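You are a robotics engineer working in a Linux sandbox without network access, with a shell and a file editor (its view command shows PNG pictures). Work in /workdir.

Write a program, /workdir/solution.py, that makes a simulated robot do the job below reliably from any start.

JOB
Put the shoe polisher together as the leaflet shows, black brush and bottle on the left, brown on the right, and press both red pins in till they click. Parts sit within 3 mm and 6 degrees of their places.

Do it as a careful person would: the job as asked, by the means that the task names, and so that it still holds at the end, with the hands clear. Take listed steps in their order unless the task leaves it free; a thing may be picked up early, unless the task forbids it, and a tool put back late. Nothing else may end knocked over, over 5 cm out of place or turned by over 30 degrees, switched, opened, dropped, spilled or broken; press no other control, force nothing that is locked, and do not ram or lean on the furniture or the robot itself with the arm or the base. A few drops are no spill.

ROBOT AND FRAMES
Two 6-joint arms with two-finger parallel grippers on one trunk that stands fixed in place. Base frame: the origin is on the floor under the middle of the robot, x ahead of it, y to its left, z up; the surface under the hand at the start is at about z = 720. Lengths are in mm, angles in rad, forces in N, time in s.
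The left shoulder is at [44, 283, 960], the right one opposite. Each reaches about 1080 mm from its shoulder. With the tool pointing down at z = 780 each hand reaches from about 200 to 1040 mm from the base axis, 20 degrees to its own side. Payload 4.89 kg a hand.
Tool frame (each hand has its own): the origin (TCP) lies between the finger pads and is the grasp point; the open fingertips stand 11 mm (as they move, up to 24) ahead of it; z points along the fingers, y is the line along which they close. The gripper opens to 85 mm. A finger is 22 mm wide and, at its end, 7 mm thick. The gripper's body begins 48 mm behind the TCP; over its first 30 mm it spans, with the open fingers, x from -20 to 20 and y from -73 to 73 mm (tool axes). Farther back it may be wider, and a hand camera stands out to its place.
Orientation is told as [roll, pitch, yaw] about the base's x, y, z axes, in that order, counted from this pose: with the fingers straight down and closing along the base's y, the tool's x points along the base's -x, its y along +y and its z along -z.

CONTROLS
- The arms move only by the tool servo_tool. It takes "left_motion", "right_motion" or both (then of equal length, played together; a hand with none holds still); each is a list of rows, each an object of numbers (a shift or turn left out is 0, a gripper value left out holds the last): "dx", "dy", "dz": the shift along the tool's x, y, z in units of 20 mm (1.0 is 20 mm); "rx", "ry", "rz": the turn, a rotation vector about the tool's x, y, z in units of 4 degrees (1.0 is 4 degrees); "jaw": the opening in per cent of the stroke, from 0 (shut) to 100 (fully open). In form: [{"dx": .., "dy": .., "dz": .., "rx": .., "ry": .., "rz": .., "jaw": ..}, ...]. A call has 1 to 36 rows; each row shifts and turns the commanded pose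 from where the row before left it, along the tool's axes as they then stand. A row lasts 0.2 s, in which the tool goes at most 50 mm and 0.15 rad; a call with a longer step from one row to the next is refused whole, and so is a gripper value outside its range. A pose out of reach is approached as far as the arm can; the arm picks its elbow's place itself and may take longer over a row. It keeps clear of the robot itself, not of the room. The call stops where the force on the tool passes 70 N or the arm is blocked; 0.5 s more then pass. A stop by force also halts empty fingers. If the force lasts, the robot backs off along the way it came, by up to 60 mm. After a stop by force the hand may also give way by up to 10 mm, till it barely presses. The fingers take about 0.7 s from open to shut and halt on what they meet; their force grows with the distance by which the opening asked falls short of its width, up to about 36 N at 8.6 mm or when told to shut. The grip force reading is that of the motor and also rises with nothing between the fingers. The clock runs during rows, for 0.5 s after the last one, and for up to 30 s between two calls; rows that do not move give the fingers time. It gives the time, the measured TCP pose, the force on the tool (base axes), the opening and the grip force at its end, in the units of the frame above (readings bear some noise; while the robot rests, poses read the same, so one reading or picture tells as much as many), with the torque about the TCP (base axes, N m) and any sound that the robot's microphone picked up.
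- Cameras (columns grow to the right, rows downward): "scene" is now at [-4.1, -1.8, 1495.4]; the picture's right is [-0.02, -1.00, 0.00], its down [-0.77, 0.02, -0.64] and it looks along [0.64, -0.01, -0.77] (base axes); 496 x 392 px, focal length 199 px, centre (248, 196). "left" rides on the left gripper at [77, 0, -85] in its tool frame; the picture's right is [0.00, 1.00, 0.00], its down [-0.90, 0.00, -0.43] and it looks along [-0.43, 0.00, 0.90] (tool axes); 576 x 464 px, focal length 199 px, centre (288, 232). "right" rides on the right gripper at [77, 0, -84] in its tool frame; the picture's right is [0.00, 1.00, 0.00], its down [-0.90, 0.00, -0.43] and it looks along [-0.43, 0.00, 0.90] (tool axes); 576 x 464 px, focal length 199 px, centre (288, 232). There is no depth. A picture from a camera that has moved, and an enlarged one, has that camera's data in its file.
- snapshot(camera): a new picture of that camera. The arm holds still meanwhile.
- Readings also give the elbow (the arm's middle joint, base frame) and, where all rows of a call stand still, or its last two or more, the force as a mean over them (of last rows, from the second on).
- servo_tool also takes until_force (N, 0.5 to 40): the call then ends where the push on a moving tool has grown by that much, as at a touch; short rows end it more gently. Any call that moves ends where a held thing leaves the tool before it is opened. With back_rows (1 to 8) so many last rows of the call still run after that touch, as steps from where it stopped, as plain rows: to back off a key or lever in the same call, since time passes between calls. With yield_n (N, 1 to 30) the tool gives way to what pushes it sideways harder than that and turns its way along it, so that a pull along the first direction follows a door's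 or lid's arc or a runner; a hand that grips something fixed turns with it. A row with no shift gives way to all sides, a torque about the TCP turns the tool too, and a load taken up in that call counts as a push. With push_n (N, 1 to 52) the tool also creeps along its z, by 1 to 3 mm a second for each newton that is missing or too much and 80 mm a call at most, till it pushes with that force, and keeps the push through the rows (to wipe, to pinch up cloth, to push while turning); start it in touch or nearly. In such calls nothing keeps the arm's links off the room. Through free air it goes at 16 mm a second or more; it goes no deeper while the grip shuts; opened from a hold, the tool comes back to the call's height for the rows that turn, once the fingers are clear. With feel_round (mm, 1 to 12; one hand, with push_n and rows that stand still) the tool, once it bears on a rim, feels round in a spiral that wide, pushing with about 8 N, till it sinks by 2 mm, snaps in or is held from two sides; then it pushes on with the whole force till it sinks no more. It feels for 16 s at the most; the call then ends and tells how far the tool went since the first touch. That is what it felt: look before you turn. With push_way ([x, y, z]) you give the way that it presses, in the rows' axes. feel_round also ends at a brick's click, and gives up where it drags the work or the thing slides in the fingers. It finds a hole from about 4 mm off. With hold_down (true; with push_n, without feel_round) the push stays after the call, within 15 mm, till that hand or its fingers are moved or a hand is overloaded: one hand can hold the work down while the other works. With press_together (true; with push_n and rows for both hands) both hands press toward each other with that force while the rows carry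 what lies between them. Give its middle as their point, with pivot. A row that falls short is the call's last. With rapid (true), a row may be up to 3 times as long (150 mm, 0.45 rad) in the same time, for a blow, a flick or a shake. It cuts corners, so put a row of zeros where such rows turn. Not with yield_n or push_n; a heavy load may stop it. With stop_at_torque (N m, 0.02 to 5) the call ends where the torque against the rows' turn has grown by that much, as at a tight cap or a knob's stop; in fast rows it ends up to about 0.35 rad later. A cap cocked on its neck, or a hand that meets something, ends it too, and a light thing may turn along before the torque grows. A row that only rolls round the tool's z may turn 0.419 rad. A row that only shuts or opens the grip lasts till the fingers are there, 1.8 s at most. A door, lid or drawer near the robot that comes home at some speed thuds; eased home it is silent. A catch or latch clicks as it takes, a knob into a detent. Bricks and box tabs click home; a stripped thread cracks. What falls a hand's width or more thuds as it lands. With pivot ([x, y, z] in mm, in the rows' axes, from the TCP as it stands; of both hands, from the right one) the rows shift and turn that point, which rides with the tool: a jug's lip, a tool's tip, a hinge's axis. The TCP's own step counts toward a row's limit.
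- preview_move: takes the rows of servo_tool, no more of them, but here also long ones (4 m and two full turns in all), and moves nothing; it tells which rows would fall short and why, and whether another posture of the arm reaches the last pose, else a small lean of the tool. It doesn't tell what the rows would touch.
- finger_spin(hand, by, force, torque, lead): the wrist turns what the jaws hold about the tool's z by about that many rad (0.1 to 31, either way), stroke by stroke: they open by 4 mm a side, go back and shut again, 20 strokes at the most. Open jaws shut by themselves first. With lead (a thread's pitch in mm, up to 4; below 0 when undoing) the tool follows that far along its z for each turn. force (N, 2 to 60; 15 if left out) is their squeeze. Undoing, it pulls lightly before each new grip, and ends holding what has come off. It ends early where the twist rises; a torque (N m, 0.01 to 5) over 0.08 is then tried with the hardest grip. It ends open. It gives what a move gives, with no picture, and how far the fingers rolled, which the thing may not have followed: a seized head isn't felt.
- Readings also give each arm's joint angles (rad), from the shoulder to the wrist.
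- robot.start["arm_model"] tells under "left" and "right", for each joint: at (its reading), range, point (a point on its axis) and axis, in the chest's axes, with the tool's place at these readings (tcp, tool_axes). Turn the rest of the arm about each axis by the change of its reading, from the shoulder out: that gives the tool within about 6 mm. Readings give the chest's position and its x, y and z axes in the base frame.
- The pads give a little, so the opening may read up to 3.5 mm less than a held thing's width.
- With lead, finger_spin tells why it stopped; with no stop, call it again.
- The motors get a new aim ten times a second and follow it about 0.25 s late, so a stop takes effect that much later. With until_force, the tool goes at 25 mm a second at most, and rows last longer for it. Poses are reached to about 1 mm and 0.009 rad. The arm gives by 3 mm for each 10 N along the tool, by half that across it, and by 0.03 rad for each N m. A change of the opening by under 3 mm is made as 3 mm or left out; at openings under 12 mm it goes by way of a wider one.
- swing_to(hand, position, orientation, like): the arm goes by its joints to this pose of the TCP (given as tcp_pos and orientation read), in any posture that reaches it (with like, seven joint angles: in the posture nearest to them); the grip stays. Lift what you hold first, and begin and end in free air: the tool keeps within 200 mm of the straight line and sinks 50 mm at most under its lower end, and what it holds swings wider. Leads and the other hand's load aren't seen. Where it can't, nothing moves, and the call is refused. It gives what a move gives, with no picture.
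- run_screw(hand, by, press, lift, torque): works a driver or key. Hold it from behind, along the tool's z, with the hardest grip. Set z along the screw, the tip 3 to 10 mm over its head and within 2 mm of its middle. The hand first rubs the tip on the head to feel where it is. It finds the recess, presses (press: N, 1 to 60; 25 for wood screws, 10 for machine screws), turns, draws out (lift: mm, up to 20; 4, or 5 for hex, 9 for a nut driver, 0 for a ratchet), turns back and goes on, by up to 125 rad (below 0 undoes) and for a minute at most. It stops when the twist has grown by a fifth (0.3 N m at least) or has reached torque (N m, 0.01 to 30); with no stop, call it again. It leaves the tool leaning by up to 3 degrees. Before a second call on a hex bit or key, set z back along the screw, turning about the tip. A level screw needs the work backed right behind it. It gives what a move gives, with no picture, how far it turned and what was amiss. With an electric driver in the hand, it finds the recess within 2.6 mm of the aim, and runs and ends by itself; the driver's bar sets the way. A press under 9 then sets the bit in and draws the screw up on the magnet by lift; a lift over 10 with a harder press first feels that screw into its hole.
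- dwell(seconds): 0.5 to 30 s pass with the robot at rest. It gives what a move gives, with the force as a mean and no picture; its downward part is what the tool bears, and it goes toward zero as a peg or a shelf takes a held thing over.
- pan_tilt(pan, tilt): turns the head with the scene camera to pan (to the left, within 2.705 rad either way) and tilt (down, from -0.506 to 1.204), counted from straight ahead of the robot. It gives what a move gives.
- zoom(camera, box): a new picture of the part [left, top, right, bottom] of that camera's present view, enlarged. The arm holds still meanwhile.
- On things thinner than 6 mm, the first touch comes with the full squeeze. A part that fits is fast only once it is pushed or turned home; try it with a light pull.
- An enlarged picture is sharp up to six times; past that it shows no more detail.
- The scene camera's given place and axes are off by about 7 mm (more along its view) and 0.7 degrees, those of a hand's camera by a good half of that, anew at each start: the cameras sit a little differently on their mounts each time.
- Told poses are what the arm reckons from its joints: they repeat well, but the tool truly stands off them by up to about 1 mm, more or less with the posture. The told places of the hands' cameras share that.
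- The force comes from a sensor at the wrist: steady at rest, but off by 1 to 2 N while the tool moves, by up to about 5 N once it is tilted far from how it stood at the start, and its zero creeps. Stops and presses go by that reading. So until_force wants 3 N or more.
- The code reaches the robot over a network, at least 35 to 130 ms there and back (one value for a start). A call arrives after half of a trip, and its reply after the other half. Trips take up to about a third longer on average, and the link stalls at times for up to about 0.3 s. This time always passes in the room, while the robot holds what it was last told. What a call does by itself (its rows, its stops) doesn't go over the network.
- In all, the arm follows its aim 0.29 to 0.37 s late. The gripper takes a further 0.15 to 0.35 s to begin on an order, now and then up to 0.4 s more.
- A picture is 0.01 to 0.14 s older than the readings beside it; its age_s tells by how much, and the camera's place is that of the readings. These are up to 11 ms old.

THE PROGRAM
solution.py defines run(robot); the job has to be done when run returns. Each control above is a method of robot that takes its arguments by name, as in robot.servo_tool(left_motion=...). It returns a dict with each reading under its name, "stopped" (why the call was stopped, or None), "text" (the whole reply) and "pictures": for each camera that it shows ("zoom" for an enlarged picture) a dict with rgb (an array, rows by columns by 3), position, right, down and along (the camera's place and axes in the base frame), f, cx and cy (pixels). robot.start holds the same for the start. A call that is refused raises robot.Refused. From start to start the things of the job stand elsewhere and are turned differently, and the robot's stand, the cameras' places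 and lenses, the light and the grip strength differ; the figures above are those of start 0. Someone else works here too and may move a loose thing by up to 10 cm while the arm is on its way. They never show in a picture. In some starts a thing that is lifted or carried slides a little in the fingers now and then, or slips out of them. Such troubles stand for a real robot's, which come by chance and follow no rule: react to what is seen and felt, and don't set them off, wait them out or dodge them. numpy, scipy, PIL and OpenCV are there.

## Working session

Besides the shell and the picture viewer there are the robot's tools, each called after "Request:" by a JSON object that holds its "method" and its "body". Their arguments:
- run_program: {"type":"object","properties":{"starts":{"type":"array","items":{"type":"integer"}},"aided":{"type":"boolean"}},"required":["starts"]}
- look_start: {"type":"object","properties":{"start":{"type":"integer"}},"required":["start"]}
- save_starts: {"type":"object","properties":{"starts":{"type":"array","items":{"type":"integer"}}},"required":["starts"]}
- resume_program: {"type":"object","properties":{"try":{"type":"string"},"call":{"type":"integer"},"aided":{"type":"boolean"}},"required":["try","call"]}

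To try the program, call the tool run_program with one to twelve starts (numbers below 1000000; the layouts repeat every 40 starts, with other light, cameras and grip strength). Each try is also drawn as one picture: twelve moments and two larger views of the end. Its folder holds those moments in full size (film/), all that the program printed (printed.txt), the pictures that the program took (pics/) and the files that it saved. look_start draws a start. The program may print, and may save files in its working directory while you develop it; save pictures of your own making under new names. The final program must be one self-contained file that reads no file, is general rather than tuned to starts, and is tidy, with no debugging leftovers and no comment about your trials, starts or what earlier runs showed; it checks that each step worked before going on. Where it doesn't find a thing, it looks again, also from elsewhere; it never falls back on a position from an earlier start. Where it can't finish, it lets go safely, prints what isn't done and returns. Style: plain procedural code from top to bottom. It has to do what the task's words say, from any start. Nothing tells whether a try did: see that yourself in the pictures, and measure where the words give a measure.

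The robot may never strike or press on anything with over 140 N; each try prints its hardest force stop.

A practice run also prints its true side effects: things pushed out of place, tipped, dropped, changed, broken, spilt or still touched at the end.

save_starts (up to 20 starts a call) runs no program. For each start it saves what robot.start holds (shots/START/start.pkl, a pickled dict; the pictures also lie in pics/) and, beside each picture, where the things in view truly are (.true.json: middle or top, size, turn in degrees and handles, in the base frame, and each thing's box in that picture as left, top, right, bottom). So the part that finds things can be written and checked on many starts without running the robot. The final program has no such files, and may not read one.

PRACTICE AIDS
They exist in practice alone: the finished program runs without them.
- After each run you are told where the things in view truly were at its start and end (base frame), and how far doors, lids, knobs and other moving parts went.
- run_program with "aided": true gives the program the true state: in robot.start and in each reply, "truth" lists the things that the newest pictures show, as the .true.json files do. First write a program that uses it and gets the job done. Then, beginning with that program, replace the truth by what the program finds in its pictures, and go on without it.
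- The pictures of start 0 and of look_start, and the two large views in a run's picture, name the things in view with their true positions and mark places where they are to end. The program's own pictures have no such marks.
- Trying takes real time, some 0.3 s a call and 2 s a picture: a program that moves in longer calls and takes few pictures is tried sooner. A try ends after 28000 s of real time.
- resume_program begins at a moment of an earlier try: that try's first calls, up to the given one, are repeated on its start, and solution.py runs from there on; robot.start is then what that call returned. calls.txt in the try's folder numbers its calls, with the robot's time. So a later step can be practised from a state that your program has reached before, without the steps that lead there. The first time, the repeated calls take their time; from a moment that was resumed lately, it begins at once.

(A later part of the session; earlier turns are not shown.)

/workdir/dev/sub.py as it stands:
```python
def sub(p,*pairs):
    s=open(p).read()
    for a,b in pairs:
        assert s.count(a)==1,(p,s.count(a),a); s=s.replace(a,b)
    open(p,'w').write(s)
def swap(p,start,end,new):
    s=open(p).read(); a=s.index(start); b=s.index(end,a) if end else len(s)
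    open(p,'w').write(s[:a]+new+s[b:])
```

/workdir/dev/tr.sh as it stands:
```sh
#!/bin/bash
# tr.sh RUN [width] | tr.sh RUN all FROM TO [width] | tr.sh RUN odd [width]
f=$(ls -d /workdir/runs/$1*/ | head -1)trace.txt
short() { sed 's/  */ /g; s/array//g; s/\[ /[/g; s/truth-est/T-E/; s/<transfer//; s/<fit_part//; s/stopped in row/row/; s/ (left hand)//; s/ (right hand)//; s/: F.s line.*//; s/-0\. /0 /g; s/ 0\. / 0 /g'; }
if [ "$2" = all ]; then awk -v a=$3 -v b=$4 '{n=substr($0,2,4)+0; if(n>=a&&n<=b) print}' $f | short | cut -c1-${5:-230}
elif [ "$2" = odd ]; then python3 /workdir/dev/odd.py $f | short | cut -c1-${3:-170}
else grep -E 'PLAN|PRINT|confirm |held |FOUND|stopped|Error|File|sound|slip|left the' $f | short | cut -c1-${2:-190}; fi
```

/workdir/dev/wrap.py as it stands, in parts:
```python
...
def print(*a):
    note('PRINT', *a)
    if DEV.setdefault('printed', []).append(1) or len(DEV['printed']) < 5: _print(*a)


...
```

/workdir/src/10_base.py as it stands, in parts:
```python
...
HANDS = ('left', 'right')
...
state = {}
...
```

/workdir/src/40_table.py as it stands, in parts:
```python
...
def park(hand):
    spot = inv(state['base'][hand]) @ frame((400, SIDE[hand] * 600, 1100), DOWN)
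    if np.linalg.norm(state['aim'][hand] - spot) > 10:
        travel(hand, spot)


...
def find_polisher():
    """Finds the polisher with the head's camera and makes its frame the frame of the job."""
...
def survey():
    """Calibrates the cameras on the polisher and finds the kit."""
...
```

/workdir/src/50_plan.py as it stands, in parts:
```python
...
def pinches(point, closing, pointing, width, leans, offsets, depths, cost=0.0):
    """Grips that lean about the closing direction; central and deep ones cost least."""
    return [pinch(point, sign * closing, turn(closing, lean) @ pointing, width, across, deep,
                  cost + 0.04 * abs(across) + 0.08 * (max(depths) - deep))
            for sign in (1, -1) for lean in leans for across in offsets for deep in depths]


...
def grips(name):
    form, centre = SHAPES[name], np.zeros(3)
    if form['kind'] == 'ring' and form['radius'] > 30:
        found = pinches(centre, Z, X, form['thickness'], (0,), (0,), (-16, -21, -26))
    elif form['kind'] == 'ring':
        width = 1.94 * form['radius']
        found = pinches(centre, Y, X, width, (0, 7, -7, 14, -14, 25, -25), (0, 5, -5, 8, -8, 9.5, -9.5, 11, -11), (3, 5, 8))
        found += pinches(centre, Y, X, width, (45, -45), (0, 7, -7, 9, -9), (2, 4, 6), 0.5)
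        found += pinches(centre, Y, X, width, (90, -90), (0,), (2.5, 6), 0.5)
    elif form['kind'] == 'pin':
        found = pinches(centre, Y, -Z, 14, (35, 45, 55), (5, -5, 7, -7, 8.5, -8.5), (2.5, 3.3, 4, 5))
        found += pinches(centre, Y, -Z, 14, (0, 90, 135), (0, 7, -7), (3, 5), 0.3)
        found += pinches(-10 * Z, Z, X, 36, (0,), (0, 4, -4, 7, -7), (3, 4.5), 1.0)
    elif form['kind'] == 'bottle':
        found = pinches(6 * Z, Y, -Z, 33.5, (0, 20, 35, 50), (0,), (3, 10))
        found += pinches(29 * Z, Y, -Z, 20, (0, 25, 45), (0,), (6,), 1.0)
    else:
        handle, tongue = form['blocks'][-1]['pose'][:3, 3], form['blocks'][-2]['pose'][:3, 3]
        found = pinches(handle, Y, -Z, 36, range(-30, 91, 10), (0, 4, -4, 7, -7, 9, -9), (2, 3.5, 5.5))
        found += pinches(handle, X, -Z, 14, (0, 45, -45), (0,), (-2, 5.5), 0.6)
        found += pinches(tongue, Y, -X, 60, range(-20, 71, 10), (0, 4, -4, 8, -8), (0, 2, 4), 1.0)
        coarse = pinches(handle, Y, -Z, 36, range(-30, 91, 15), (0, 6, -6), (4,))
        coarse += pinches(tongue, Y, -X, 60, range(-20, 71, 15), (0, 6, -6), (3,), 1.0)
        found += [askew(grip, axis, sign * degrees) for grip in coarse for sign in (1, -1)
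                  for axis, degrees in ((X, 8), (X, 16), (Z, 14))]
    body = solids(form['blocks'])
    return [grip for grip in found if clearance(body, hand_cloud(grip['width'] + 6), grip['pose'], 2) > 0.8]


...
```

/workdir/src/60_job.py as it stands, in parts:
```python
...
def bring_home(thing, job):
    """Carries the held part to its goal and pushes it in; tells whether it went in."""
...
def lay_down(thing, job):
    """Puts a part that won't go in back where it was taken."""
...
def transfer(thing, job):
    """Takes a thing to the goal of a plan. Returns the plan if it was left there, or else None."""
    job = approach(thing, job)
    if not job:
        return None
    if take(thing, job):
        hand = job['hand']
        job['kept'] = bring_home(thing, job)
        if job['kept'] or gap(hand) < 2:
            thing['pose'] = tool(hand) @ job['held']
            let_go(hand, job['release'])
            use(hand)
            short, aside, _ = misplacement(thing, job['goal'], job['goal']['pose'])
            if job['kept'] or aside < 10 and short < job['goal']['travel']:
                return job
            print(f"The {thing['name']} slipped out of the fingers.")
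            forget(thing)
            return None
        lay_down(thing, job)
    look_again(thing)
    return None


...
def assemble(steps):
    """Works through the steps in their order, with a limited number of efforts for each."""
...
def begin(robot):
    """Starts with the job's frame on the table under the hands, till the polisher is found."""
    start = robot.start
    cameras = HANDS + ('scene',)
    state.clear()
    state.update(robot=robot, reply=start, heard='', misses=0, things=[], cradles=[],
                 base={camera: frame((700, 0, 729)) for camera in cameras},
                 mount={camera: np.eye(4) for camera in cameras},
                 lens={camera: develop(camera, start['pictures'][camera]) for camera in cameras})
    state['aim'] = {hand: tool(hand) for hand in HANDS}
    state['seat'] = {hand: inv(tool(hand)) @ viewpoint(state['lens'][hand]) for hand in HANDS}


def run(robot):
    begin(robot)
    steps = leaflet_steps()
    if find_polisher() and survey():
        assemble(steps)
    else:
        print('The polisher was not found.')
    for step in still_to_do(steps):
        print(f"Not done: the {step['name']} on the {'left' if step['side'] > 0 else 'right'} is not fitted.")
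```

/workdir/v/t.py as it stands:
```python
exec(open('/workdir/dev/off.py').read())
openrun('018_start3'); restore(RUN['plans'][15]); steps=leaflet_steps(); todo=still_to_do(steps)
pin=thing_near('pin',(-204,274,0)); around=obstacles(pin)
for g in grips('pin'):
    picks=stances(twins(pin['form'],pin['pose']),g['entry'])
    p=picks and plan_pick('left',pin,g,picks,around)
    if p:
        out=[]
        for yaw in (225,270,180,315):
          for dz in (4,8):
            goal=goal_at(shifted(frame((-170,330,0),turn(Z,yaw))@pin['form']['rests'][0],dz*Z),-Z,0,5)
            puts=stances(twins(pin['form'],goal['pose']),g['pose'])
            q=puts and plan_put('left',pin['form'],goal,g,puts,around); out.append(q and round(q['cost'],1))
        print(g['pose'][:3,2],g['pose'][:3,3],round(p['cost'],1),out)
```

```bash
cd /workdir && export OMP_NUM_THREADS=1 && cat > v/e.py <<'E'
import sys; sys.path.insert(0,'/workdir/dev')
from sub import *
sub('src/50_plan.py',("""(0, 90, 135), (0, 7, -7), (3, 5), 0.3)
""","""(0, 90), (0, 7, -7), (3, 5), 0.3)
        found += pinches(-4 * Z, Y, -Z, 14, (125, 135), (0, 3, -3), (2, 3), 0.3)
"""))
E
python3 v/e.py; timeout 500 python3 v/t.py;  timeout 300 python3 dev/t_plan.py 018_start3:13
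```

```text
[-0.71  0.    0.71] [ 16.14  -0.   -20.14] 3.6 [None, np.float64(5.5), None, None, np.float64(1.3), np.float64(0.9), None, np.float64(1.3)]
[-0.71  0.    0.71] [ 15.43  -0.   -19.43] 5.5 [None, np.float64(8.1), None, None, np.float64(1.5), np.float64(1.0), None, np.float64(1.5)]
[-0.71  0.    0.71] [ 14.02  -0.   -22.26] 5.0 [None, None, None, None, np.float64(6.2), np.float64(1.0), None, np.float64(3.1)]
[-0.71  0.    0.71] [ 13.31  -0.   -21.55] 7.9 [None, None, None, None, None, np.float64(1.0), None, np.float64(6.0)]
[-0.71  0.    0.71] [ 18.26  -0.   -18.02] 3.9 [None, np.float64(2.1), None, None, np.float64(1.0), np.float64(0.9), np.float64(2.6), np.float64(1.2)]
[-0.71  0.    0.71] [ 17.55  -0.   -17.31] 6.6 [None, np.float64(2.3), None, None, np.float64(1.0), np.float64(0.9), np.float64(5.6), np.float64(1.2)]
[-0.82  0.    0.57] [ 18.69  -0.   -17.09] 1.8 [np.float64(5.9), np.float64(0.8), None, None, np.float64(0.6), np.float64(0.5), np.float64(6.0), np.float64(0.9)]
[-0.82  0.    0.57] [ 17.88  -0.   -16.52] 2.0 [None, np.float64(0.8), None, None, np.float64(0.8), np.float64(0.5), None, np.float64(0.9)]
[-0.82  0.    0.57] [ 20.42  -0.   -14.63] 9.4 [np.float64(1.3), np.float64(0.8), None, np.float64(9.8), np.float64(0.6), np.float64(0.5), np.float64(1.3), np.float64(0.8)]
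[-0.82  0.    0.57] [ 16.97  -0.   -19.55] 1.4 [None, np.float64(1.0), None, None, np.float64(1.1), np.float64(0.6), None, np.float64(1.1)]
[-0.82  0.    0.57] [ 16.15  -0.   -18.97] 1.5 [None, np.float64(1.3), None, None, np.float64(2.2), np.float64(0.6), None, np.float64(1.3)]
[-0.71  0.    0.71] [ 16.14  -0.   -20.14] 3.1 [None, np.float64(5.4), None, None, np.float64(1.2), np.float64(0.9), None, np.float64(1.2)]
[-0.71  0.    0.71] [ 15.43  -0.   -19.43] 2.2 [None, np.float64(8.0), None, None, np.float64(1.5), np.float64(0.9), None, np.float64(1.5)]
[-0.71  0.    0.71] [ 18.26  -0.   -18.02] 3.9 [None, np.float64(2.0), None, None, np.float64(0.9), np.float64(0.8), np.float64(2.6), np.float64(1.1)]
[-0.71  0.    0.71] [ 17.55  -0.   -17.31] 6.6 [None, np.float64(2.2), None, None, np.float64(1.0), np.float64(0.8), np.float64(5.6), np.float64(1.2)]
[-0.71  0.    0.71] [ 14.02  -0.   -22.26] 0.9 [None, None, None, None, np.float64(6.1), np.float64(0.9), None, np.float64(3.0)]
[-0.71  0.    0.71] [ 13.31  -0.   -21.55] 0.9 [None, None, None, None, None, np.float64(1.0), None, np.float64(6.0)]
018_start3:13 x650: [pin [-205.  275.] aside l2.9/56/35(23s) to [-170.  390.]] pi:l2.1/45/45 pi:r2.5/47/45 gu:r2.3/54/10 gu:r1.6/45/20  LEFT [] 26s
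```

```bash
cd /workdir && export OMP_NUM_THREADS=1 && cat > v/e.py <<'E'
import sys; sys.path.insert(0,'/workdir/dev')
from sub import *
J='src/60_job.py'
sub(J,("""        job['kept'] = bring_home(thing, job)
""","""        state['carried'] = thing, job
        job['kept'] = bring_home(thing, job)
        state['carried'] = None
"""),
("heard='', misses=0,","heard='', misses=0, carried=None,"),
("""    if find_polisher() and survey():
        assemble(steps)
    else:
        print('The polisher was not found.')
""","""    try:
        if find_polisher() and survey():
            assemble(steps)
        else:
            print('The polisher was not found.')
    except robot.Refused as refusal:
        print('The robot refused a call:', refusal)
        if state['carried']:
            lay_down(*state['carried'])
    for hand in HANDS:
        park(hand)
"""))
E
python3 v/e.py; cat build.sh; ./build.sh dev
```

```text
#!/bin/bash
# ./build.sh [dev]
cd /workdir; cat src/*.py | sed -e :a -e '/^\n*$/{$d;N;ba' -e '}' > solution.py
[ "$1" = dev ] && cat dev/wrap.py >> solution.py
[ -n "$2" ] && cat "$2" >> solution.py
python3 -c "import ast;ast.parse(open('solution.py').read())"; wc -l solution.py
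2072 solution.py
```

Request:
{"method": "run_program", "body": {"starts": [0,3,5,9,10,11], "aided": true}}

```text
start 0: the program ran to its end; ended at 1167 s after 596 calls; force stops 0; side effects: none; picture: runs/019_start0/film.png
truly, at the start (base frame, mm): metal flange middle [585.0, 220.0, 747.0], turned 0.0 degrees; black brush wheel middle [695.0, 265.0, 772.0], turned 0.0 degrees; yellow spacer middle [585.0, 320.0, 742.0], turned 180.0 degrees; felt buff middle [695.0, 332.0, 771.0], turned 0.0 degrees; metal flange middle [585.0, 270.0, 747.0], turned 0.0 degrees; green splash guard middle [719.0, 173.0, 789.0], turned -90.0 degrees; black cream bottle middle [459.0, 200.0, 766.0], turned 112.0 degrees; metal flange middle [585.0, -360.0, 747.0], turned 0.0 degrees; brown brush wheel middle [695.0, -406.0, 772.0], turned 0.0 degrees; yellow spacer middle [585.0, -460.0, 742.0], turned 180.0 degrees; felt buff middle [695.0, -472.0, 771.0], turned 0.0 degrees; metal flange middle [585.0, -410.0, 747.0], turned 0.0 degrees; green splash guard middle [703.0, -315.0, 736.0], turned 10.0 degrees; brown cream bottle middle [534.0, -320.0, 766.0], turned -96.0 degrees; red locking pin middle [502.0, 380.0, 731.0], turned -177.0 degrees; red locking pin middle [497.0, -440.0, 736.0], turned 18.0 degrees
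truly, at the end (base frame, mm): metal flange middle [600.0, 8.0, 795.0], turned 180.0 degrees; black brush wheel middle [600.0, 27.0, 795.0], turned 180.0 degrees; yellow spacer middle [600.0, 50.0, 795.0], turned 0.0 degrees; felt buff middle [600.0, 69.0, 795.0], turned 0.0 degrees; metal flange middle [600.0, 84.0, 795.0], turned 180.0 degrees; green splash guard middle [636.0, 46.0, 803.0], turned -90.0 degrees; black cream bottle middle [600.0, -42.0, 844.0], turned 106.0 degrees; metal flange middle [600.0, -148.0, 795.0], turned 180.0 degrees; brown brush wheel middle [600.0, -167.0, 795.0], turned 0.0 degrees; yellow spacer middle [600.0, -190.0, 795.0], turned 0.0 degrees; felt buff middle [600.0, -209.0, 795.0], turned 0.0 degrees; metal flange middle [600.0, -224.0, 795.0], turned 180.0 degrees; green splash guard middle [636.0, -186.0, 803.0], turned -90.0 degrees; brown cream bottle middle [600.0, -99.0, 844.0], turned -98.0 degrees; red locking pin middle [600.0, 96.0, 799.0], turned -15.0 degrees; red locking pin middle [600.0, -237.0, 799.0], turned -103.0 degrees
The pin slipped out of the fingers.

start 3: the program ran to its end; ended at 1156 s after 597 calls; force stops 0; side effects: none; picture: runs/019_start3/film.png
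truly, at the start (base frame, mm): metal flange middle [635.0, 320.0, 747.0], turned 0.0 degrees; black brush wheel middle [745.0, 365.0, 772.0], turned 0.0 degrees; yellow spacer middle [635.0, 420.0, 742.0], turned 180.0 degrees; felt buff middle [745.0, 432.0, 771.0], turned 3.0 degrees; metal flange middle [635.0, 370.0, 747.0], turned 0.0 degrees; green splash guard middle [831.0, 45.0, 734.0], turned -5.0 degrees; black cream bottle middle [506.0, 216.0, 766.0], turned 44.0 degrees; metal flange middle [635.0, -260.0, 747.0], turned 0.0 degrees; brown brush wheel middle [745.0, -305.0, 772.0], turned 0.0 degrees; yellow spacer middle [635.0, -360.0, 742.0], turned 180.0 degrees; felt buff middle [745.0, -372.0, 771.0], turned 3.0 degrees; metal flange middle [635.0, -310.0, 747.0], turned 0.0 degrees; green splash guard middle [689.0, -205.0, 736.0], turned -105.0 degrees; brown cream bottle middle [558.0, -266.0, 766.0], turned -129.0 degrees; red locking pin middle [445.0, 304.0, 738.0], turned -162.0 degrees; red locking pin middle [573.0, -393.0, 736.0], turned 158.0 degrees
truly, at the end (base frame, mm): metal flange middle [650.0, 108.0, 795.0], turned -180.0 degrees; black brush wheel middle [650.0, 127.0, 795.0], turned 0.0 degrees; yellow spacer middle [650.0, 150.0, 795.0], turned 0.0 degrees; felt buff middle [650.0, 169.0, 795.0], turned -180.0 degrees; metal flange middle [650.0, 184.0, 795.0], turned 180.0 degrees; green splash guard middle [686.0, 146.0, 803.0], turned -90.0 degrees; black cream bottle middle [650.0, 60.0, 844.0], turned 45.0 degrees; metal flange middle [650.0, -48.0, 795.0], turned -180.0 degrees; brown brush wheel middle [650.0, -67.0, 795.0], turned -180.0 degrees; yellow spacer middle [650.0, -90.0, 795.0], turned 0.0 degrees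; felt buff middle [650.0, -109.0, 795.0], turned 180.0 degrees; metal flange middle [650.0, -126.0, 795.0], turned -180.0 degrees; green splash guard middle [686.0, -86.0, 803.0], turned -90.0 degrees; brown cream bottle middle [651.0, 1.0, 844.0], turned -127.0 degrees; red locking pin middle [650.0, 196.0, 799.0], turned 99.0 degrees; red locking pin middle [650.0, -137.0, 799.0], turned -45.0 degrees

start 5: the program ran to its end; ended at 1137 s after 577 calls; force stops 0; side effects: none; picture: runs/019_start5/film.png
truly, at the start (base frame, mm): metal flange middle [735.0, 370.0, 747.0], turned 0.0 degrees; black brush wheel middle [845.0, 415.0, 772.0], turned 0.0 degrees; yellow spacer middle [735.0, 470.0, 742.0], turned 180.0 degrees; felt buff middle [845.0, 482.0, 771.0], turned 1.0 degrees; metal flange middle [735.0, 420.0, 747.0], turned 0.0 degrees; green splash guard middle [860.0, 210.0, 752.0], turned -117.0 degrees; black cream bottle middle [630.0, 287.0, 766.0], turned 13.0 degrees; metal flange middle [735.0, -210.0, 747.0], turned 0.0 degrees; brown brush wheel middle [845.0, -255.0, 772.0], turned 0.0 degrees; yellow spacer middle [735.0, -310.0, 742.0], turned 180.0 degrees; felt buff middle [845.0, -322.0, 771.0], turned 1.0 degrees; metal flange middle [735.0, -260.0, 747.0], turned 0.0 degrees; green splash guard middle [869.0, -163.0, 789.0], turned -90.0 degrees; brown cream bottle middle [725.0, -171.0, 766.0], turned 101.0 degrees; red locking pin middle [588.0, 425.0, 736.0], turned 34.0 degrees; red locking pin middle [616.0, -225.0, 736.0], turned 13.0 degrees
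truly, at the end (base frame, mm): metal flange middle [750.0, 158.0, 795.0], turned 180.0 degrees; black brush wheel middle [750.0, 177.0, 795.0], turned 0.0 degrees; yellow spacer middle [750.0, 200.0, 795.0], turned 180.0 degrees; felt buff middle [750.0, 219.0, 795.0], turned 0.0 degrees; metal flange middle [750.0, 236.0, 795.0], turned 0.0 degrees; green splash guard middle [786.0, 196.0, 803.0], turned -90.0 degrees; black cream bottle middle [750.0, 109.0, 844.0], turned 18.0 degrees; brown brush wheel middle [750.0, -17.0, 795.0], turned 180.0 degrees; yellow spacer middle [750.0, -40.0, 795.0], turned 0.0 degrees; felt buff middle [750.0, -59.0, 795.0], turned 0.0 degrees; metal flange middle [750.0, -74.0, 795.0], turned 180.0 degrees; green splash guard middle [869.0, -163.0, 789.0], turned -90.0 degrees; brown cream bottle middle [750.0, 51.0, 844.0], turned 103.0 degrees; red locking pin middle [750.0, 246.0, 799.0], turned 75.0 degrees; red locking pin middle [750.0, -87.0, 799.0], turned -130.0 degrees
Not done: the guard on the right is not fitted.

start 9: the program ran to its end; ended at 1210 s after 606 calls; force stops 0; side effects: none; picture: runs/019_start9/film.png
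truly, at the start (base frame, mm): metal flange middle [735.0, 320.0, 747.0], turned 0.0 degrees; black brush wheel middle [845.0, 365.0, 772.0], turned 0.0 degrees; yellow spacer middle [735.0, 420.0, 742.0], turned 180.0 degrees; felt buff middle [845.0, 432.0, 771.0], turned 1.0 degrees; metal flange middle [735.0, 370.0, 747.0], turned 0.0 degrees; green splash guard middle [905.0, 238.0, 731.0], turned 87.0 degrees; black cream bottle middle [636.0, 245.0, 766.0], turned -173.0 degrees; metal flange middle [735.0, -260.0, 747.0], turned 0.0 degrees; brown brush wheel middle [845.0, -305.0, 772.0], turned 0.0 degrees; yellow spacer middle [735.0, -360.0, 742.0], turned 180.0 degrees; felt buff middle [845.0, -372.0, 771.0], turned 1.0 degrees; metal flange middle [735.0, -310.0, 747.0], turned 0.0 degrees; green splash guard middle [869.0, -213.0, 789.0], turned -90.0 degrees; brown cream bottle middle [654.0, -190.0, 766.0], turned -175.0 degrees; red locking pin middle [640.0, 328.0, 736.0], turned 93.0 degrees; red locking pin middle [649.0, -352.0, 736.0], turned -8.0 degrees
truly, at the end (base frame, mm): metal flange middle [750.0, 108.0, 795.0], turned 180.0 degrees; black brush wheel middle [750.0, 127.0, 795.0], turned 180.0 degrees; yellow spacer middle [750.0, 150.0, 795.0], turned 180.0 degrees; felt buff middle [750.0, 169.0, 795.0], turned 180.0 degrees; metal flange middle [750.0, 184.0, 795.0], turned 0.0 degrees; green splash guard middle [786.0, 145.0, 803.0], turned -90.0 degrees; black cream bottle middle [750.0, 59.0, 844.0], turned -168.0 degrees; metal flange middle [750.0, -48.0, 795.0], turned 180.0 degrees; brown brush wheel middle [750.0, -67.0, 794.0], turned 180.0 degrees; yellow spacer middle [750.0, -90.0, 795.0], turned 0.0 degrees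; felt buff middle [750.0, -109.0, 795.0], turned 0.0 degrees; metal flange middle [750.0, -124.0, 795.0], turned 0.0 degrees; green splash guard middle [870.0, -213.0, 789.0], turned -90.0 degrees; brown cream bottle middle [750.0, 1.0, 844.0], turned -178.0 degrees; red locking pin middle [750.0, 196.0, 799.0], turned 105.0 degrees; red locking pin middle [750.0, -137.0, 799.0], turned -133.0 degrees
The buff slipped out of the fingers.
Not done: the guard on the right is not fitted.

start 10: the program ran to its end; ended at 1572 s after 611 calls; force stops 0; side effects: none; picture: runs/019_start10/film.png
truly, at the start (base frame, mm): metal flange middle [685.0, 370.0, 747.0], turned 0.0 degrees; black brush wheel middle [795.0, 415.0, 772.0], turned 1.0 degrees; yellow spacer middle [685.0, 470.0, 742.0], turned 180.0 degrees; felt buff middle [795.0, 482.0, 771.0], turned 1.0 degrees; metal flange middle [685.0, 420.0, 747.0], turned 0.0 degrees; green splash guard middle [841.0, 351.0, 731.0], turned 110.0 degrees; black cream bottle middle [649.0, 328.0, 766.0], turned 168.0 degrees; metal flange middle [685.0, -210.0, 747.0], turned 0.0 degrees; brown brush wheel middle [795.0, -255.0, 772.0], turned -6.0 degrees; yellow spacer middle [685.0, -310.0, 742.0], turned 180.0 degrees; felt buff middle [795.0, -322.0, 771.0], turned 1.0 degrees; metal flange middle [685.0, -260.0, 747.0], turned 0.0 degrees; green splash guard middle [762.0, -174.0, 736.0], turned 0.0 degrees; brown cream bottle middle [663.0, -163.0, 766.0], turned -8.0 degrees; red locking pin middle [550.0, 447.0, 736.0], turned -10.0 degrees; red locking pin middle [574.0, -289.0, 736.0], turned -1.0 degrees
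truly, at the end (base frame, mm): metal flange middle [700.0, 158.0, 795.0], turned 180.0 degrees; black brush wheel middle [795.0, 415.0, 772.0], turned 1.0 degrees; yellow spacer middle [685.0, 470.0, 742.0], turned 180.0 degrees; felt buff middle [795.0, 482.0, 771.0], turned 1.0 degrees; metal flange middle [685.0, 420.0, 747.0], turned 0.0 degrees; green splash guard middle [841.0, 351.0, 731.0], turned 110.0 degrees; black cream bottle middle [649.0, 328.0, 766.0], turned 168.0 degrees; metal flange middle [685.0, -210.0, 747.0], turned 0.0 degrees; brown brush wheel middle [795.0, -255.0, 772.0], turned -6.0 degrees; yellow spacer middle [685.0, -310.0, 742.0], turned 180.0 degrees; felt buff middle [795.0, -322.0, 771.0], turned 1.0 degrees; metal flange middle [685.0, -260.0, 747.0], turned 0.0 degrees; green splash guard middle [762.0, -174.0, 736.0], turned 0.0 degrees; brown cream bottle middle [544.0, -70.0, 766.0], turned -17.0 degrees; red locking pin middle [550.0, 447.0, 736.0], turned -10.0 degrees; red locking pin middle [529.0, -349.0, 736.0], turned -180.0 degrees
Not done: the flange on the right is not fitted.
Not done: the black brush on the left is not fitted.
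Not done: the brown brush on the right is not fitted.
Not done: the spacer on the left is not fitted.

start 11: the program ran to its end; ended at 1377 s after 677 calls; force stops 0; side effects: none; picture: runs/019_start11/film.png
truly, at the start (base frame, mm): metal flange middle [735.0, 370.0, 747.0], turned 0.0 degrees; black brush wheel middle [845.0, 415.0, 772.0], turned 0.0 degrees; yellow spacer middle [735.0, 470.0, 742.0], turned 180.0 degrees; felt buff middle [845.0, 482.0, 771.0], turned 2.0 degrees; metal flange middle [735.0, 420.0, 747.0], turned 0.0 degrees; green splash guard middle [913.0, 276.0, 731.0], turned 107.0 degrees; black cream bottle middle [591.0, 313.0, 766.0], turned -58.0 degrees; metal flange middle [735.0, -210.0, 747.0], turned 0.0 degrees; brown brush wheel middle [845.0, -255.0, 772.0], turned 0.0 degrees; yellow spacer middle [735.0, -310.0, 742.0], turned 180.0 degrees; felt buff middle [845.0, -322.0, 771.0], turned 2.0 degrees; metal flange middle [735.0, -261.0, 747.0], turned -1.0 degrees; green splash guard middle [770.0, -193.0, 741.0], turned 14.0 degrees; brown cream bottle middle [619.0, -234.0, 766.0], turned -175.0 degrees; red locking pin middle [677.0, 350.0, 736.0], turned 16.0 degrees; red locking pin middle [635.0, -357.0, 736.0], turned -86.0 degrees
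truly, at the end (base frame, mm): metal flange middle [750.0, 158.0, 795.0], turned 180.0 degrees; black brush wheel middle [750.0, 177.0, 795.0], turned 0.0 degrees; yellow spacer middle [750.0, 200.0, 795.0], turned 180.0 degrees; felt buff middle [750.0, 219.0, 795.0], turned 180.0 degrees; metal flange middle [750.0, 234.0, 795.0], turned 180.0 degrees; green splash guard middle [786.0, 196.0, 803.0], turned -90.0 degrees; black cream bottle middle [750.0, 109.0, 844.0], turned -57.0 degrees; metal flange middle [749.0, 2.0, 795.0], turned 180.0 degrees; brown brush wheel middle [749.0, -17.0, 794.0], turned 180.0 degrees; yellow spacer middle [748.0, -40.0, 795.0], turned 180.0 degrees; felt buff middle [748.0, -59.0, 795.0], turned 180.0 degrees; metal flange middle [748.0, -74.0, 795.0], turned 180.0 degrees; green splash guard middle [784.0, -36.0, 803.0], turned -90.0 degrees; brown cream bottle middle [750.0, 52.0, 844.0], turned -174.0 degrees; red locking pin middle [750.0, 246.0, 799.0], turned 76.0 degrees; red locking pin middle [748.0, -87.0, 799.0], turned -75.0 degrees
```

```bash
cd /workdir; cat dev/odd.py; for s in 0 3 5 9; do echo "=== $s"; dev/tr.sh 019_start$s odd 150 | grep -v "PLAN.*\(spacer\|buff\|flange\|brush\|bottle\)" | tail -30; done
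```

```text
"""Only the lines of a trace that are out of the ordinary."""
import re, sys
for l in open(sys.argv[1]):
    l = l.rstrip()
    m = re.search(r'truth-est \[([^\]]*)\]', l)
    err = max(abs(float(v)) for v in m.group(1).split()) if m else 0
    if ' PLAN ' in l:
        m = re.match(r"(\[.*?\] PLAN \d+ \S+) \('([a-z ]+)', array\((.*?)\)\) \('(\w+)', 'cost (\S+) lean (\S+) to', array\((.*?)\)", l)
        print(f"{m[1]} {m[2]} {m[3]} {m[4]} c{m[5]} {m[6]} to {m[7]}".replace(',', '') if m else l)
    elif 'confirm ' in l and (' False ' in l or err > 2) or ' held ' in l and err > (1.2 if 'pin' in l else 2): print(l)
    elif re.search(r'FOUND|Error|File|thud|crack|slip|left the|feel_|NOTE', l) or 'PRINT' in l and 'off by' not in l: print(l)
    elif 'stopped' in l and 'push_home' not in l and 'press_pin' not in l: print(l)
=== 0
[49 78.1] FOUND 53.7s missing {'stand': 1}
[85 174.4] NOTE push_ring True ['flange'] secure<carry_out<assemble
[122 247.4] r push_ring<secure<carry_out 13 rows until=10 p [0.3 -97.5 84.3] miss [0.3 -3.6 -0.7] F [0.6, -2.1, -0.1] gap 16.0 row 13
[123 249.1] NOTE push_ring True ['flange'] secure<carry_out<assemble
[132 260.8] confirm black brush [50, 51] True mark 0.67 [95.2 337.7 43.1] moved [0.4 3.2 -1. ] axis [-3. -100. -4.] (T-E [-0.2 -2.7 -0.1] tilt 90)
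[161 318.7] NOTE push_ring True ['black brush'] secure<carry_out<assemble
[199 389.4] NOTE push_ring True ['brown brush'] secure<carry_out<assemble
[360 723.0] PLAN 10 0.9s pin [-97.3 459.1 0.1] left c3.0 61/45 to [0. 166.5 89.8]
[393 794.0] PLAN 11 1.4s pin [-100.3 -378.5 6.7] right c2.5 45/45 to [0. -166.5 89.8]
[403 817.1] r travel<line_up<bring_home 26 rows p [-17.1 -199.9 136.4] miss [-6.4 -14.9 11. ] F [1.3, 0.2, 0.5] gap 0.0 row 22: the held thing left th
[405 819.7] PRINT The pin slipped out of the fingers.
[405 819.7] NOTE forget None ['pin'] transfer<carry_out<assemble
[409 823.2] NOTE search 0
[419 842.6] FOUND 0.5s missing {}
[422 842.6] PLAN 13 9.7s pin [12.4 -195.8 7.3] right c1.4 1/0 to [-170. -210. 11.]
[444 888.5] PLAN 14 1.1s pin [-167.8 -210.2 6.1] right c2.5 45/45 to [0. -166.5 89.8]
[462 928.3] r bring_home<carry_out 2 rows push_=6 feel_=2.5 p [-12. -184.9 95.6] miss [-0.5 -0.9 -8.6] F [2.1, 1.1, 1.5] gap 13.7 the right tool went 
[538 1062.0] PLAN 17 0.0s guard [119.4 243. 60.4] left c0.2 1/0 to [38. 116. 74.]
[567 1112.8] PLAN 18 0.1s guard [102.7 -243.6 7. ] right c1.5 43/20 to [38. -116. 74.]
[596 1166.8] NOTE memory 549 MB cpu 144
=== 3
[52 76.9] FOUND 60.8s missing {'stand': 1}
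[88 172.9] NOTE push_ring True ['flange'] secure<carry_out<assemble
[126 246.7] NOTE push_ring True ['flange'] secure<carry_out<assemble
[163 312.9] l push_ring<secure<carry_out 13 rows until=10 p [-0.5 128.1 85.4] miss [-0.5 4.2 0.5] F [0.5, 1.4, -0.7] gap 15.8 row 13
[164 314.5] NOTE push_ring True ['black brush'] secure<carry_out<assemble
[169 320.1] PLAN 3 3.0s guard [39.8 -234.9 7. ] right c1.2 24/25 to [-140. -180. 7.7]
[224 422.5] NOTE push_ring True ['brown brush'] secure<carry_out<assemble
[385 748.5] PLAN 11 21.0s pin [-204.8 274.7 -1. ] left c3.0 56/35 to [-170. 390. 11.]
[407 806.8] PLAN 12 0.9s pin [-164.7 389.1 7.4] left c2.4 46/45 to [0. 166.5 89.8]
[440 872.0] PLAN 13 1.1s pin [-80. -432.5 6.8] right c2.5 47/45 to [0. -166.5 89.8]
[456 907.4] r bring_home<carry_out 2 rows push_=6 feel_=2.5 p [10.9 -183.2 94.2] miss [-0.3 -0.7 -9.8] F [0.9, -1.4, 0.8] gap 13.5 the right tool went
[532 1037.3] PLAN 16 0.2s guard [180.6 16. 5.8] right c2.3 54/10 to [38. 116. 74.]
[562 1096.5] PLAN 17 0.2s guard [-139.1 -180.8 6.3] right c1.6 45/20 to [38. -116. 74.]
[597 1155.5] NOTE memory 544 MB cpu 166
=== 5
[49 78.5] FOUND 54.3s missing {'post': 1, 'stand': 1}
[52 78.5] PLAN 0 2.9s guard [110. 129.4 23.7] left c0.7 12/5 to [-140. 90. 7.7]
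[107 218.2] NOTE push_ring True ['flange'] secure<carry_out<assemble
[145 291.8] NOTE push_ring True ['flange'] secure<carry_out<assemble
[183 364.1] NOTE push_ring True ['black brush'] secure<carry_out<assemble
[192 377.4] confirm brown brush [66, 67] True mark 0.62 [97.3 -335.2 43.1] moved [2.2 -0.9 -0.3] axis [10. 100. -1.] (T-E [-2.3 0.2 -0.1] tilt 90)
[221 435.5] NOTE push_ring True ['brown brush'] secure<carry_out<assemble
[384 771.8] PLAN 11 1.1s pin [-167.4 353.7 6.6] left c2.6 48/45 to [0. 166.5 89.8]
[417 839.5] PLAN 12 0.9s pin [-131.1 -314.4 7. ] right c2.5 48/45 to [0. -166.5 89.8]
[508 1006.2] PLAN 15 0.1s guard [-140.1 90.3 7.4] left c1.6 44/20 to [38. 116. 74.]
[537 1060.3] NOTE no plan 16 guard
[537 1060.3] NOTE look again guard [119.5 -243.1 59.9] 0.86 assemble<_run_code<_run_module_as_main
[545 1076.6] NOTE no plan 17 guard
[545 1076.6] NOTE look again guard [120.2 -242.7 60.2] 0.87 assemble<_run_code<_run_module_as_main
[553 1091.2] NOTE no plan 18 guard
[553 1091.2] NOTE look again guard [120. -242.9 60.4] 0.87 assemble<_run_code<_run_module_as_main
[561 1105.7] NOTE no plan 19 guard
[561 1105.7] NOTE look again guard [120.1 -243. 60.3] 0.88 assemble<_run_code<_run_module_as_main
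[569 1122.0] NOTE no plan 20 guard
[569 1122.0] NOTE look again guard [120.1 -242.7 60.3] 0.87 assemble<_run_code<_run_module_as_main
[577 1136.5] PRINT Not done: the guard on the right is not fitted.
[577 1136.5] NOTE memory 541 MB cpu 133
=== 9
[49 79.5] FOUND 52.9s missing {'post': 1, 'stand': 1}
[85 180.5] NOTE push_ring True ['flange'] secure<carry_out<assemble
[123 255.1] NOTE push_ring True ['flange'] secure<carry_out<assemble
[161 332.1] NOTE push_ring True ['black brush'] secure<carry_out<assemble
[171 347.7] confirm brown brush [59, 60] True mark 0.72 [100.1 -334.5 43.1] moved [5.3 0.1 -0.8] axis [-1. 100. 1.] (T-E [-5.1 -0.5 -0.1] tilt 90)
[200 407.4] NOTE push_ring True ['brown brush'] secure<carry_out<assemble
[293 602.6] r travel<line_up<bring_home 17 rows p [30.3 -268.3 223.6] miss [30. -61.8 117.1] F [0.6, -0.4, 0.1] gap 0.0 heard: thud | row 9: the held 
[295 605.4] PRINT The buff slipped out of the fingers.
[295 605.4] NOTE forget None ['buff'] transfer<carry_out<assemble
[299 609.8] NOTE search 0
[309 626.9] FOUND 0.7s missing {}
[316 635.3] confirm buff [109, 110] True mark 0.91 [38.8 -332.9 41.8] moved [0.4 -0.2 -3. ] axis [3. -100. 1.] (T-E [-0.8 -0.1 2.2] tilt 89)
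[390 793.5] PLAN 12 1.0s pin [-100.8 298.7 7.1] left c2.4 46/45 to [0. 166.5 89.8]
[406 830.5] l bring_home<carry_out 2 rows push_=6 feel_=2.5 p [-11.8 186.5 93.2] miss [-0.9 0.5 -9.2] F [0.0, 0.7, 0.4] gap 13.6 the left tool went si
[409 831.9] held pin change [-1.5 -0.1 0.1] [0.6 -4.1 -0.5] (T-E [-0.1 1.9 -0.1] tilt 2)
[424 864.8] PLAN 13 1.1s pin [-101.9 -391.6 6.7] right c2.6 47/45 to [0. -166.5 89.8]
[515 1041.0] PLAN 16 1.2s guard [153.6 207.4 3.5] left c0.6 10/15 to [-140. 240. 7.7]
[537 1081.6] PLAN 17 0.1s guard [-140.2 240.2 7.2] left c1.6 44/20 to [38. 116. 74.]
[566 1136.8] NOTE no plan 18 guard
[566 1136.8] NOTE look again guard [119. -243.1 60.7] 0.86 assemble<_run_code<_run_module_as_main
[574 1151.3] NOTE no plan 19 guard
[574 1151.3] NOTE look again guard [119.8 -242.9 60.8] 0.86 assemble<_run_code<_run_module_as_main
[582 1165.7] NOTE no plan 20 guard
[582 1165.7] NOTE look again guard [119.9 -242.8 60.6] 0.87 assemble<_run_code<_run_module_as_main
[590 1180.1] NOTE no plan 21 guard
[590 1180.1] NOTE look again guard [119.8 -243.2 60.6] 0.86 assemble<_run_code<_run_module_as_main
[598 1194.5] NOTE no plan 22 guard
[598 1194.5] NOTE look again guard [119.9 -242.8 60.9] 0.87 assemble<_run_code<_run_module_as_main
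[606 1209.1] PRINT Not done: the guard on the right is not fitted.
[606 1209.1] NOTE memory 535 MB cpu 130
```

```bash
cd /workdir && for s in 10 11; do echo "=== $s"; dev/tr.sh 019_start$s odd 150 | grep -v "PLAN.*\(spacer\|buff\|brush\)" | head -36; done; dev/tr.sh 019_start3 all 62 88 190
```

```text
=== 10
[49 78.7] FOUND 59.5s missing {'stand': 1}
[52 78.7] PLAN 0 2.2s flange [-15.2 289.9 18.5] left c0.5 0/0 to [0. 78. 66.]
[87 190.8] NOTE push_ring True ['flange'] secure<carry_out<assemble
[92 196.8] PLAN 1 31.7s brown bottle [-36.8 -243.1 37.9] right c-0.1 0/0 to [-155. -150. 37.]
[114 262.0] PLAN 2 33.9s pin [-126. -359.4 6.6] right c0.7 3/0 to [-170. -360. 11.]
[123 306.1] NOTE look again pin [-126.3 -358.8 5.5] 0.00 transfer<carry_out<assemble
[128 317.2] confirm pin [50, 51] False mark 0.00 [-126.3 -358.8 5.5] moved [0. 0 0.] axis [3. 100. -2.] (T-E [53.6 -43.2 1.3] tilt 90)
[130 321.6] confirm pin [50, 51, 52] False mark 0.00 [-126.3 -358.8 5.5] moved [0. 0 0.] axis [3. 100. -2.] (T-E [53.6 -43.2 1.3] tilt 90)
[130 321.6] NOTE forget None ['pin'] look_again<carry_out
[134 326.0] NOTE search 0
[145 349.2] FOUND 0.8s missing {}
[148 349.2] PLAN 4 32.7s pin [-81. -407.4 7. ] right c0.6 1/0 to [-170. -420. 11.]
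[171 423.5] PLAN 5 29.5s brown bottle [-156.2 -149.2 37.3] right c-0.1 0/0 to [-155. -150. 37.]
[193 487.1] PLAN 6 29.8s brown bottle [-155.6 -149.6 37.3] right c-0.1 0/0 to [-155. -150. 37.]
[215 550.6] PLAN 7 27.7s brown bottle [-156.2 -149.6 37.2] right c-0.1 0/0 to [-155. -150. 37.]
[237 612.5] PLAN 8 21.3s brown bottle [-155. -148.9 37.1] right c-0.1 0/0 to [-155. -150. 37.]
[259 668.0] PLAN 9 23.0s brown bottle [-156.4 -149.2 37.3] right c-0.1 0/0 to [-155. -150. 37.]
[281 725.0] PLAN 10 23.0s brown bottle [-156.2 -149.2 37.3] right c-0.1 0/0 to [-155. -150. 37.]
[303 781.8] PLAN 11 22.3s brown bottle [-155.7 -149.4 37.4] right c-0.1 0/0 to [-155. -150. 37.]
[325 838.1] PLAN 12 21.6s brown bottle [-156.3 -149.5 37.3] right c-0.1 0/0 to [-155. -150. 37.]
[347 893.2] PLAN 13 21.4s brown bottle [-156.3 -149.8 37.3] right c-0.1 0/0 to [-155. -150. 37.]
[369 948.9] PLAN 14 21.2s brown bottle [-155.6 -149.3 37.2] right c-0.1 0/0 to [-155. -150. 37.]
[391 1003.5] PLAN 15 20.7s brown bottle [-156.3 -149.2 37.2] right c-0.1 0/0 to [-155. -150. 37.]
[413 1057.8] PLAN 16 21.5s brown bottle [-155.8 -149.2 37.2] right c-0.1 0/0 to [-155. -150. 37.]
[435 1113.2] PLAN 17 23.6s brown bottle [-156.2 -149.6 37.3] right c-0.1 0/0 to [-155. -150. 37.]
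[457 1170.8] PLAN 18 23.3s brown bottle [-156. -149.8 37.3] right c-0.1 0/0 to [-155. -150. 37.]
[479 1227.8] PLAN 19 22.8s brown bottle [-155.5 -149. 37.4] right c-0.1 0/0 to [-155. -150. 37.]
[501 1284.3] PLAN 20 23.0s brown bottle [-155.5 -149.3 37.2] right c-0.1 0/0 to [-155. -150. 37.]
[523 1341.7] PLAN 21 23.3s brown bottle [-155.4 -149.1 36.9] right c-0.1 0/0 to [-155. -150. 37.]
[545 1399.0] PLAN 22 22.8s brown bottle [-156. -149.2 37.4] right c-0.1 0/0 to [-155. -150. 37.]
[567 1455.8] PLAN 23 24.0s brown bottle [-155.9 -149. 37.4] right c-0.1 0/0 to [-155. -150. 37.]
[589 1513.6] PLAN 24 23.9s brown bottle [-156. -149.4 37.2] right c-0.1 0/0 to [-155. -150. 37.]
[611 1571.2] PRINT Not done: the flange on the right is not fitted.
[611 1571.2] PRINT Not done: the black brush on the left is not fitted.
[611 1571.2] PRINT Not done: the brown brush on the right is not fitted.
[611 1571.2] PRINT Not done: the spacer on the left is not fitted.
=== 11
[49 76.4] FOUND 63.4s missing {}
[52 76.4] PLAN 0 6.6s guard [19.8 -272.7 11.9] right c2.2 11/5 to [-140. -210. 7.7]
[59 125.8] r take<carry_out 4 rows until=6 p [4.6 -209.8 26.6] miss [-0.1 0.7 4.2] F [0.3, 0.6, 1.0] gap 68.3 row 4
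[60 126.9] NOTE look again guard [19.5 -272.7 11.4] 0.00 transfer<carry_out<clear_a_guard
[68 141.4] PLAN 1 1.0s flange [-15.2 290. 18.3] left c0.5 1/0 to [0. 78. 66.]
[100 208.6] l push_ring<secure<carry_out 10 rows until=10 p [0.1 97.6 85.3] miss [0.1 3.7 0.3] F [-0.2, 2.4, 0.1] gap 15.9 row 10
[101 210.3] NOTE push_ring True ['flange'] secure<carry_out<assemble
[106 216.2] PLAN 2 7.2s guard [20.1 -272.9 11.8] right c2.2 10/5 to [-140. -210. 7.7]
[113 236.7] r take<carry_out 4 rows until=6 p [5.6 -210.8 27. ] miss [0.6 0.1 4. ] F [0.1, 0.5, 1.5] gap 68.3 row 4
[114 237.8] NOTE look again guard [20. -273. 11.5] 0.00 transfer<carry_out<assemble
[122 248.3] PLAN 3 11.9s guard [20.1 -273.3 11.7] left c2.3 10/5 to [-140. 360. 7.7]
[132 280.7] l take<carry_out 6 rows until=20 p [-6.4 -195.8 48.4] miss [-0.3 0.3 -0.6] F [0.1, 0.4, 0.1] gap 40.8 row 6: the held thing left the tool;
[133 281.5] l take<carry_out 8 rows until=6 p [-4.8 -197. 51.2] miss [-9.9 10. 28. ] F [3.3, -4.4, 2.7] gap 0.0 row 1
[134 282.6] NOTE look again guard [20.9 -272.9 12.3] 0.00 transfer<carry_out<assemble
[143 306.1] PLAN 4 10.7s guard [15.3 -264.5 7.2] left c2.2 5/5 to [-140. 360. 7.7]
[165 356.9] PLAN 5 0.7s flange [-14.9 -290.3 18.4] right c0.5 1/0 to [0. -78. 66.]
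[198 421.9] NOTE push_ring True ['flange'] secure<carry_out<assemble
[236 495.8] NOTE push_ring True ['black brush'] secure<carry_out<assemble
[274 566.2] NOTE push_ring True ['brown brush'] secure<carry_out<assemble
[318 659.2] held spacer change [-0.5 -2. -0.6] [0.5 0.3 -0.4] (T-E [-2.2 -0.7 -0.5] tilt 90)
[383 784.0] PLAN 12 5.1s flange [-15.2 340. 18.4] left c1.1 8/7 to [0. 154. 66.]
[409 840.9] PLAN 13 3.9s flange [-14.9 -341.1 18.3] right c1.0 5/7 to [0. -154. 66.]
[435 896.2] PLAN 14 1.0s pin [-76.2 278.9 6.2] left c2.7 39/55 to [0. 166.5 89.8]
[468 963.8] PLAN 15 1.1s pin [-124.1 -437.9 6.9] right c2.4 44/45 to [0. -166.5 89.8]
[486 998.6] held pin change [0.7 0.2 -0.1] [-0.2 -0.7 0.1] (T-E [-1.4 0.3 -0.9] tilt 2)
[501 1029.3] PLAN 16 0.1s black bottle [-159.1 233.1 37.5] left c-0.1 0/0 to [0. 29. 115.1]
[530 1079.2] PLAN 17 0.0s brown bottle [-130.8 -314. 37.7] right c-0.1 0/0 to [0. -29. 115.1]
[559 1128.9] PLAN 18 1.4s guard [161.7 197.2 0.2] left c1.1 9/15 to [-140. 210. 7.7]
[581 1169.0] PLAN 19 0.1s guard [-138.7 209.8 6.8] left c1.6 44/20 to [38. 116. 74.]
[610 1222.3] PLAN 20 0.5s guard [-140.2 358. 6.3] right c2.5 54/10 to [38. -116. 74.]
[624 1259.4] held guard change [-3.5 -0.2 1. ] [0. -0.5 0.3] (T-E [-4.2 -0.7 -4.5] tilt 4)
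[627 1269.5] r bring_home<carry_out 2 rows push_=10.0 feel_=4 p [32.2 -117.5 146.1] miss [2. -1.5 -19.4] F [1.0, -0.2, 2.0] gap 35.9 the right tool we
[632 1274.2] NOTE lay_down
[639 1300.2] NOTE look again guard [-139.4 358.2 7.8] 0.00 transfer<carry_out<assemble
[648 1319.5] PLAN 21 0.7s guard [-140.1 356.1 7. ] right c2.9 54/10 to [38. -116. 74.]
[677 1376.4] NOTE memory 539 MB cpu 182
[62 120.0] l take<carry_out 4 rows until=6 p [-15. 290. 36.4] miss [0 -0.1 -0.3] F [-0.2, -0.3, 0.2] gap 53.1 
[63 122.2] l set_jaw<take 5 rows jaw0 p [-15. 290. 36.5] miss [0 -0.1 -0.2] F [-0.2, -0.4, -0.2] gap 37.0 
[64 124.1] l take<carry_out 6 rows until=20 p [-15.2 289.8 67. ] miss [-0.2 -0.3 0.3] F [-0.2, -0.5, -0.7] gap 37.0 
[65 125.8] l travel<line_up<bring_home 5 rows p [-1. 199.7 84.1] miss [-1. 0.2 0 ] F [-0.2, 0.0, -0.6] gap 37.0 
[66 131.5] r travel<go_to_see<peek 25 rows jaw85 p [-4.3 86. 146.4] miss [-1.9 0.6 -0.5] F [0.4, -0.7, -1.4] gap 85.1 
[67 131.5] look 35 right close_look<peek<measure_held
[68 131.5] look 36 left close_look<measure_held<line_up
[68 131.5] held flange change [0.5 0.1 0 ] [0 1. -0.5] (T-E [0 -0.1 0.2] tilt 90)
[69 133.8] l line_up<bring_home 4 rows p [-0.6 191.6 84. ] miss [-0.5 0.3 -0.2] F [0.0, 0.0, -0.6] gap 37.0 
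[70 138.6] l push_home<bring_home 29 rows until=10.0 p [-0.3 112.2 83.8] miss [-0.2 38.9 -0.3] F [1.1, 2.9, 0.4] gap 37.0 row 21: the force on the tool changed by as much as was asked (hand 
[71 139.5] l push_home<bring_home 1 rows p [-0.3 112.7 84.3] miss [-0.5 0.5 0.1] F [1.1, 4.3, -0.6] gap 37.0 
[72 140.8] l push_home<bring_home 10 rows until=10.0 p [-0.4 108.1 83.8] miss [-0.5 33.9 -0.4] F [0.5, 2.8, -0.2] gap 37.0 row 4: the force on the tool changed by as much as was asked (hand 
[73 141.6] l push_home<bring_home 1 rows p [-0.4 108.5 84. ] miss [-0.6 0.4 -0.2] F [1.0, 4.6, 0.3] gap 37.0 
[74 143.1] l push_home<bring_home 10 rows until=15.0 p [-0.2 99.6 84. ] miss [-0.4 26.5 -0.2] F [-0.5, 0.5, 0.2] gap 37.0 row 5: the force on the tool changed by as much as was asked (hand o
[75 143.9] l push_home<bring_home 1 rows p [-0.1 100. 84. ] miss [0.2 0.4 0 ] F [-0.2, -0.5, -0.7] gap 37.0 
[76 145.6] l push_home<bring_home 8 rows until=20.0 p [0.2 89.3 83.9] miss [0.5 14.7 -0.2] F [-0.4, -0.4, -0.3] gap 37.0 row 5: the force on the tool changed by as much as was asked (hand on
[77 146.4] l push_home<bring_home 1 rows p [0.2 89.6 83.9] miss [0.1 0.3 0.1] F [-0.3, -0.5, -0.4] gap 37.0 
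[78 148.1] l set_jaw<let_go 3 rows jaw49 p [0.2 89.6 83.9] miss [0.1 0.3 0.1] F [0.4, 0.1, -0.4] gap 48.8 
[79 149.3] l let_go<carry_out 3 rows p [0.5 92.2 103.7] miss [0.2 0.8 0 ] F [0.3, -0.2, -0.4] gap 48.8 
[80 150.6] l let_go<carry_out 3 rows p [-0.5 96.8 130.9] miss [-1. 1.5 -7.6] F [2.2, 2.8, -18.6] gap 48.8 
[81 157.2] r travel<park<use 29 rows p [-249.1 -652.1 344.6] miss [0.1 -23.3 -26.3] F [-0.3, 0.3, -0.2] gap 85.1 
[82 157.2] look 37 left close_look<seen_at_rest<secure
[83 161.2] l travel<go_to_see<peek 16 rows jaw85 p [-114.2 88.3 145.1] miss [0.2 0 -0.1] F [0.1, 0.2, 0.6] gap 85.1 
[84 161.2] look 38 left close_look<peek<seen_at_rest
[84 161.2] confirm flange [37, 38] True mark 0.76 [0.2 88.8 65.2] moved [-0.1 0.6 -0.6] axis [0. 100. -1.] (T-E [-0.2 -0.8 0.8] tilt 90)
[85 165.3] l travel<push_ring<secure 16 rows jaw16 p [-0.3 118.8 140.3] miss [-0.3 0.2 0.4] F [0.5, 0.8, -0.3] gap 15.5 
[86 168.3] l push_ring<secure<carry_out 12 rows until=6 p [0.2 119.7 84.5] miss [0.2 1. -0.4] F [0.1, 0.5, -0.1] gap 15.5 
[87 171.2] l push_ring<secure<carry_out 11 rows until=10 p [0.2 97.8 84.5] miss [0.2 3.9 -0.4] F [-1.0, 7.6, 0.1] gap 15.5 
[88 172.9] l push_ring<secure<carry_out 5 rows p [0.1 100.7 138.9] miss [0.1 0.8 -1. ] F [0.1, -0.3, -0.9] gap 15.5 
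[88 172.9] NOTE push_ring True ['flange'] secure<carry_out<assemble
```

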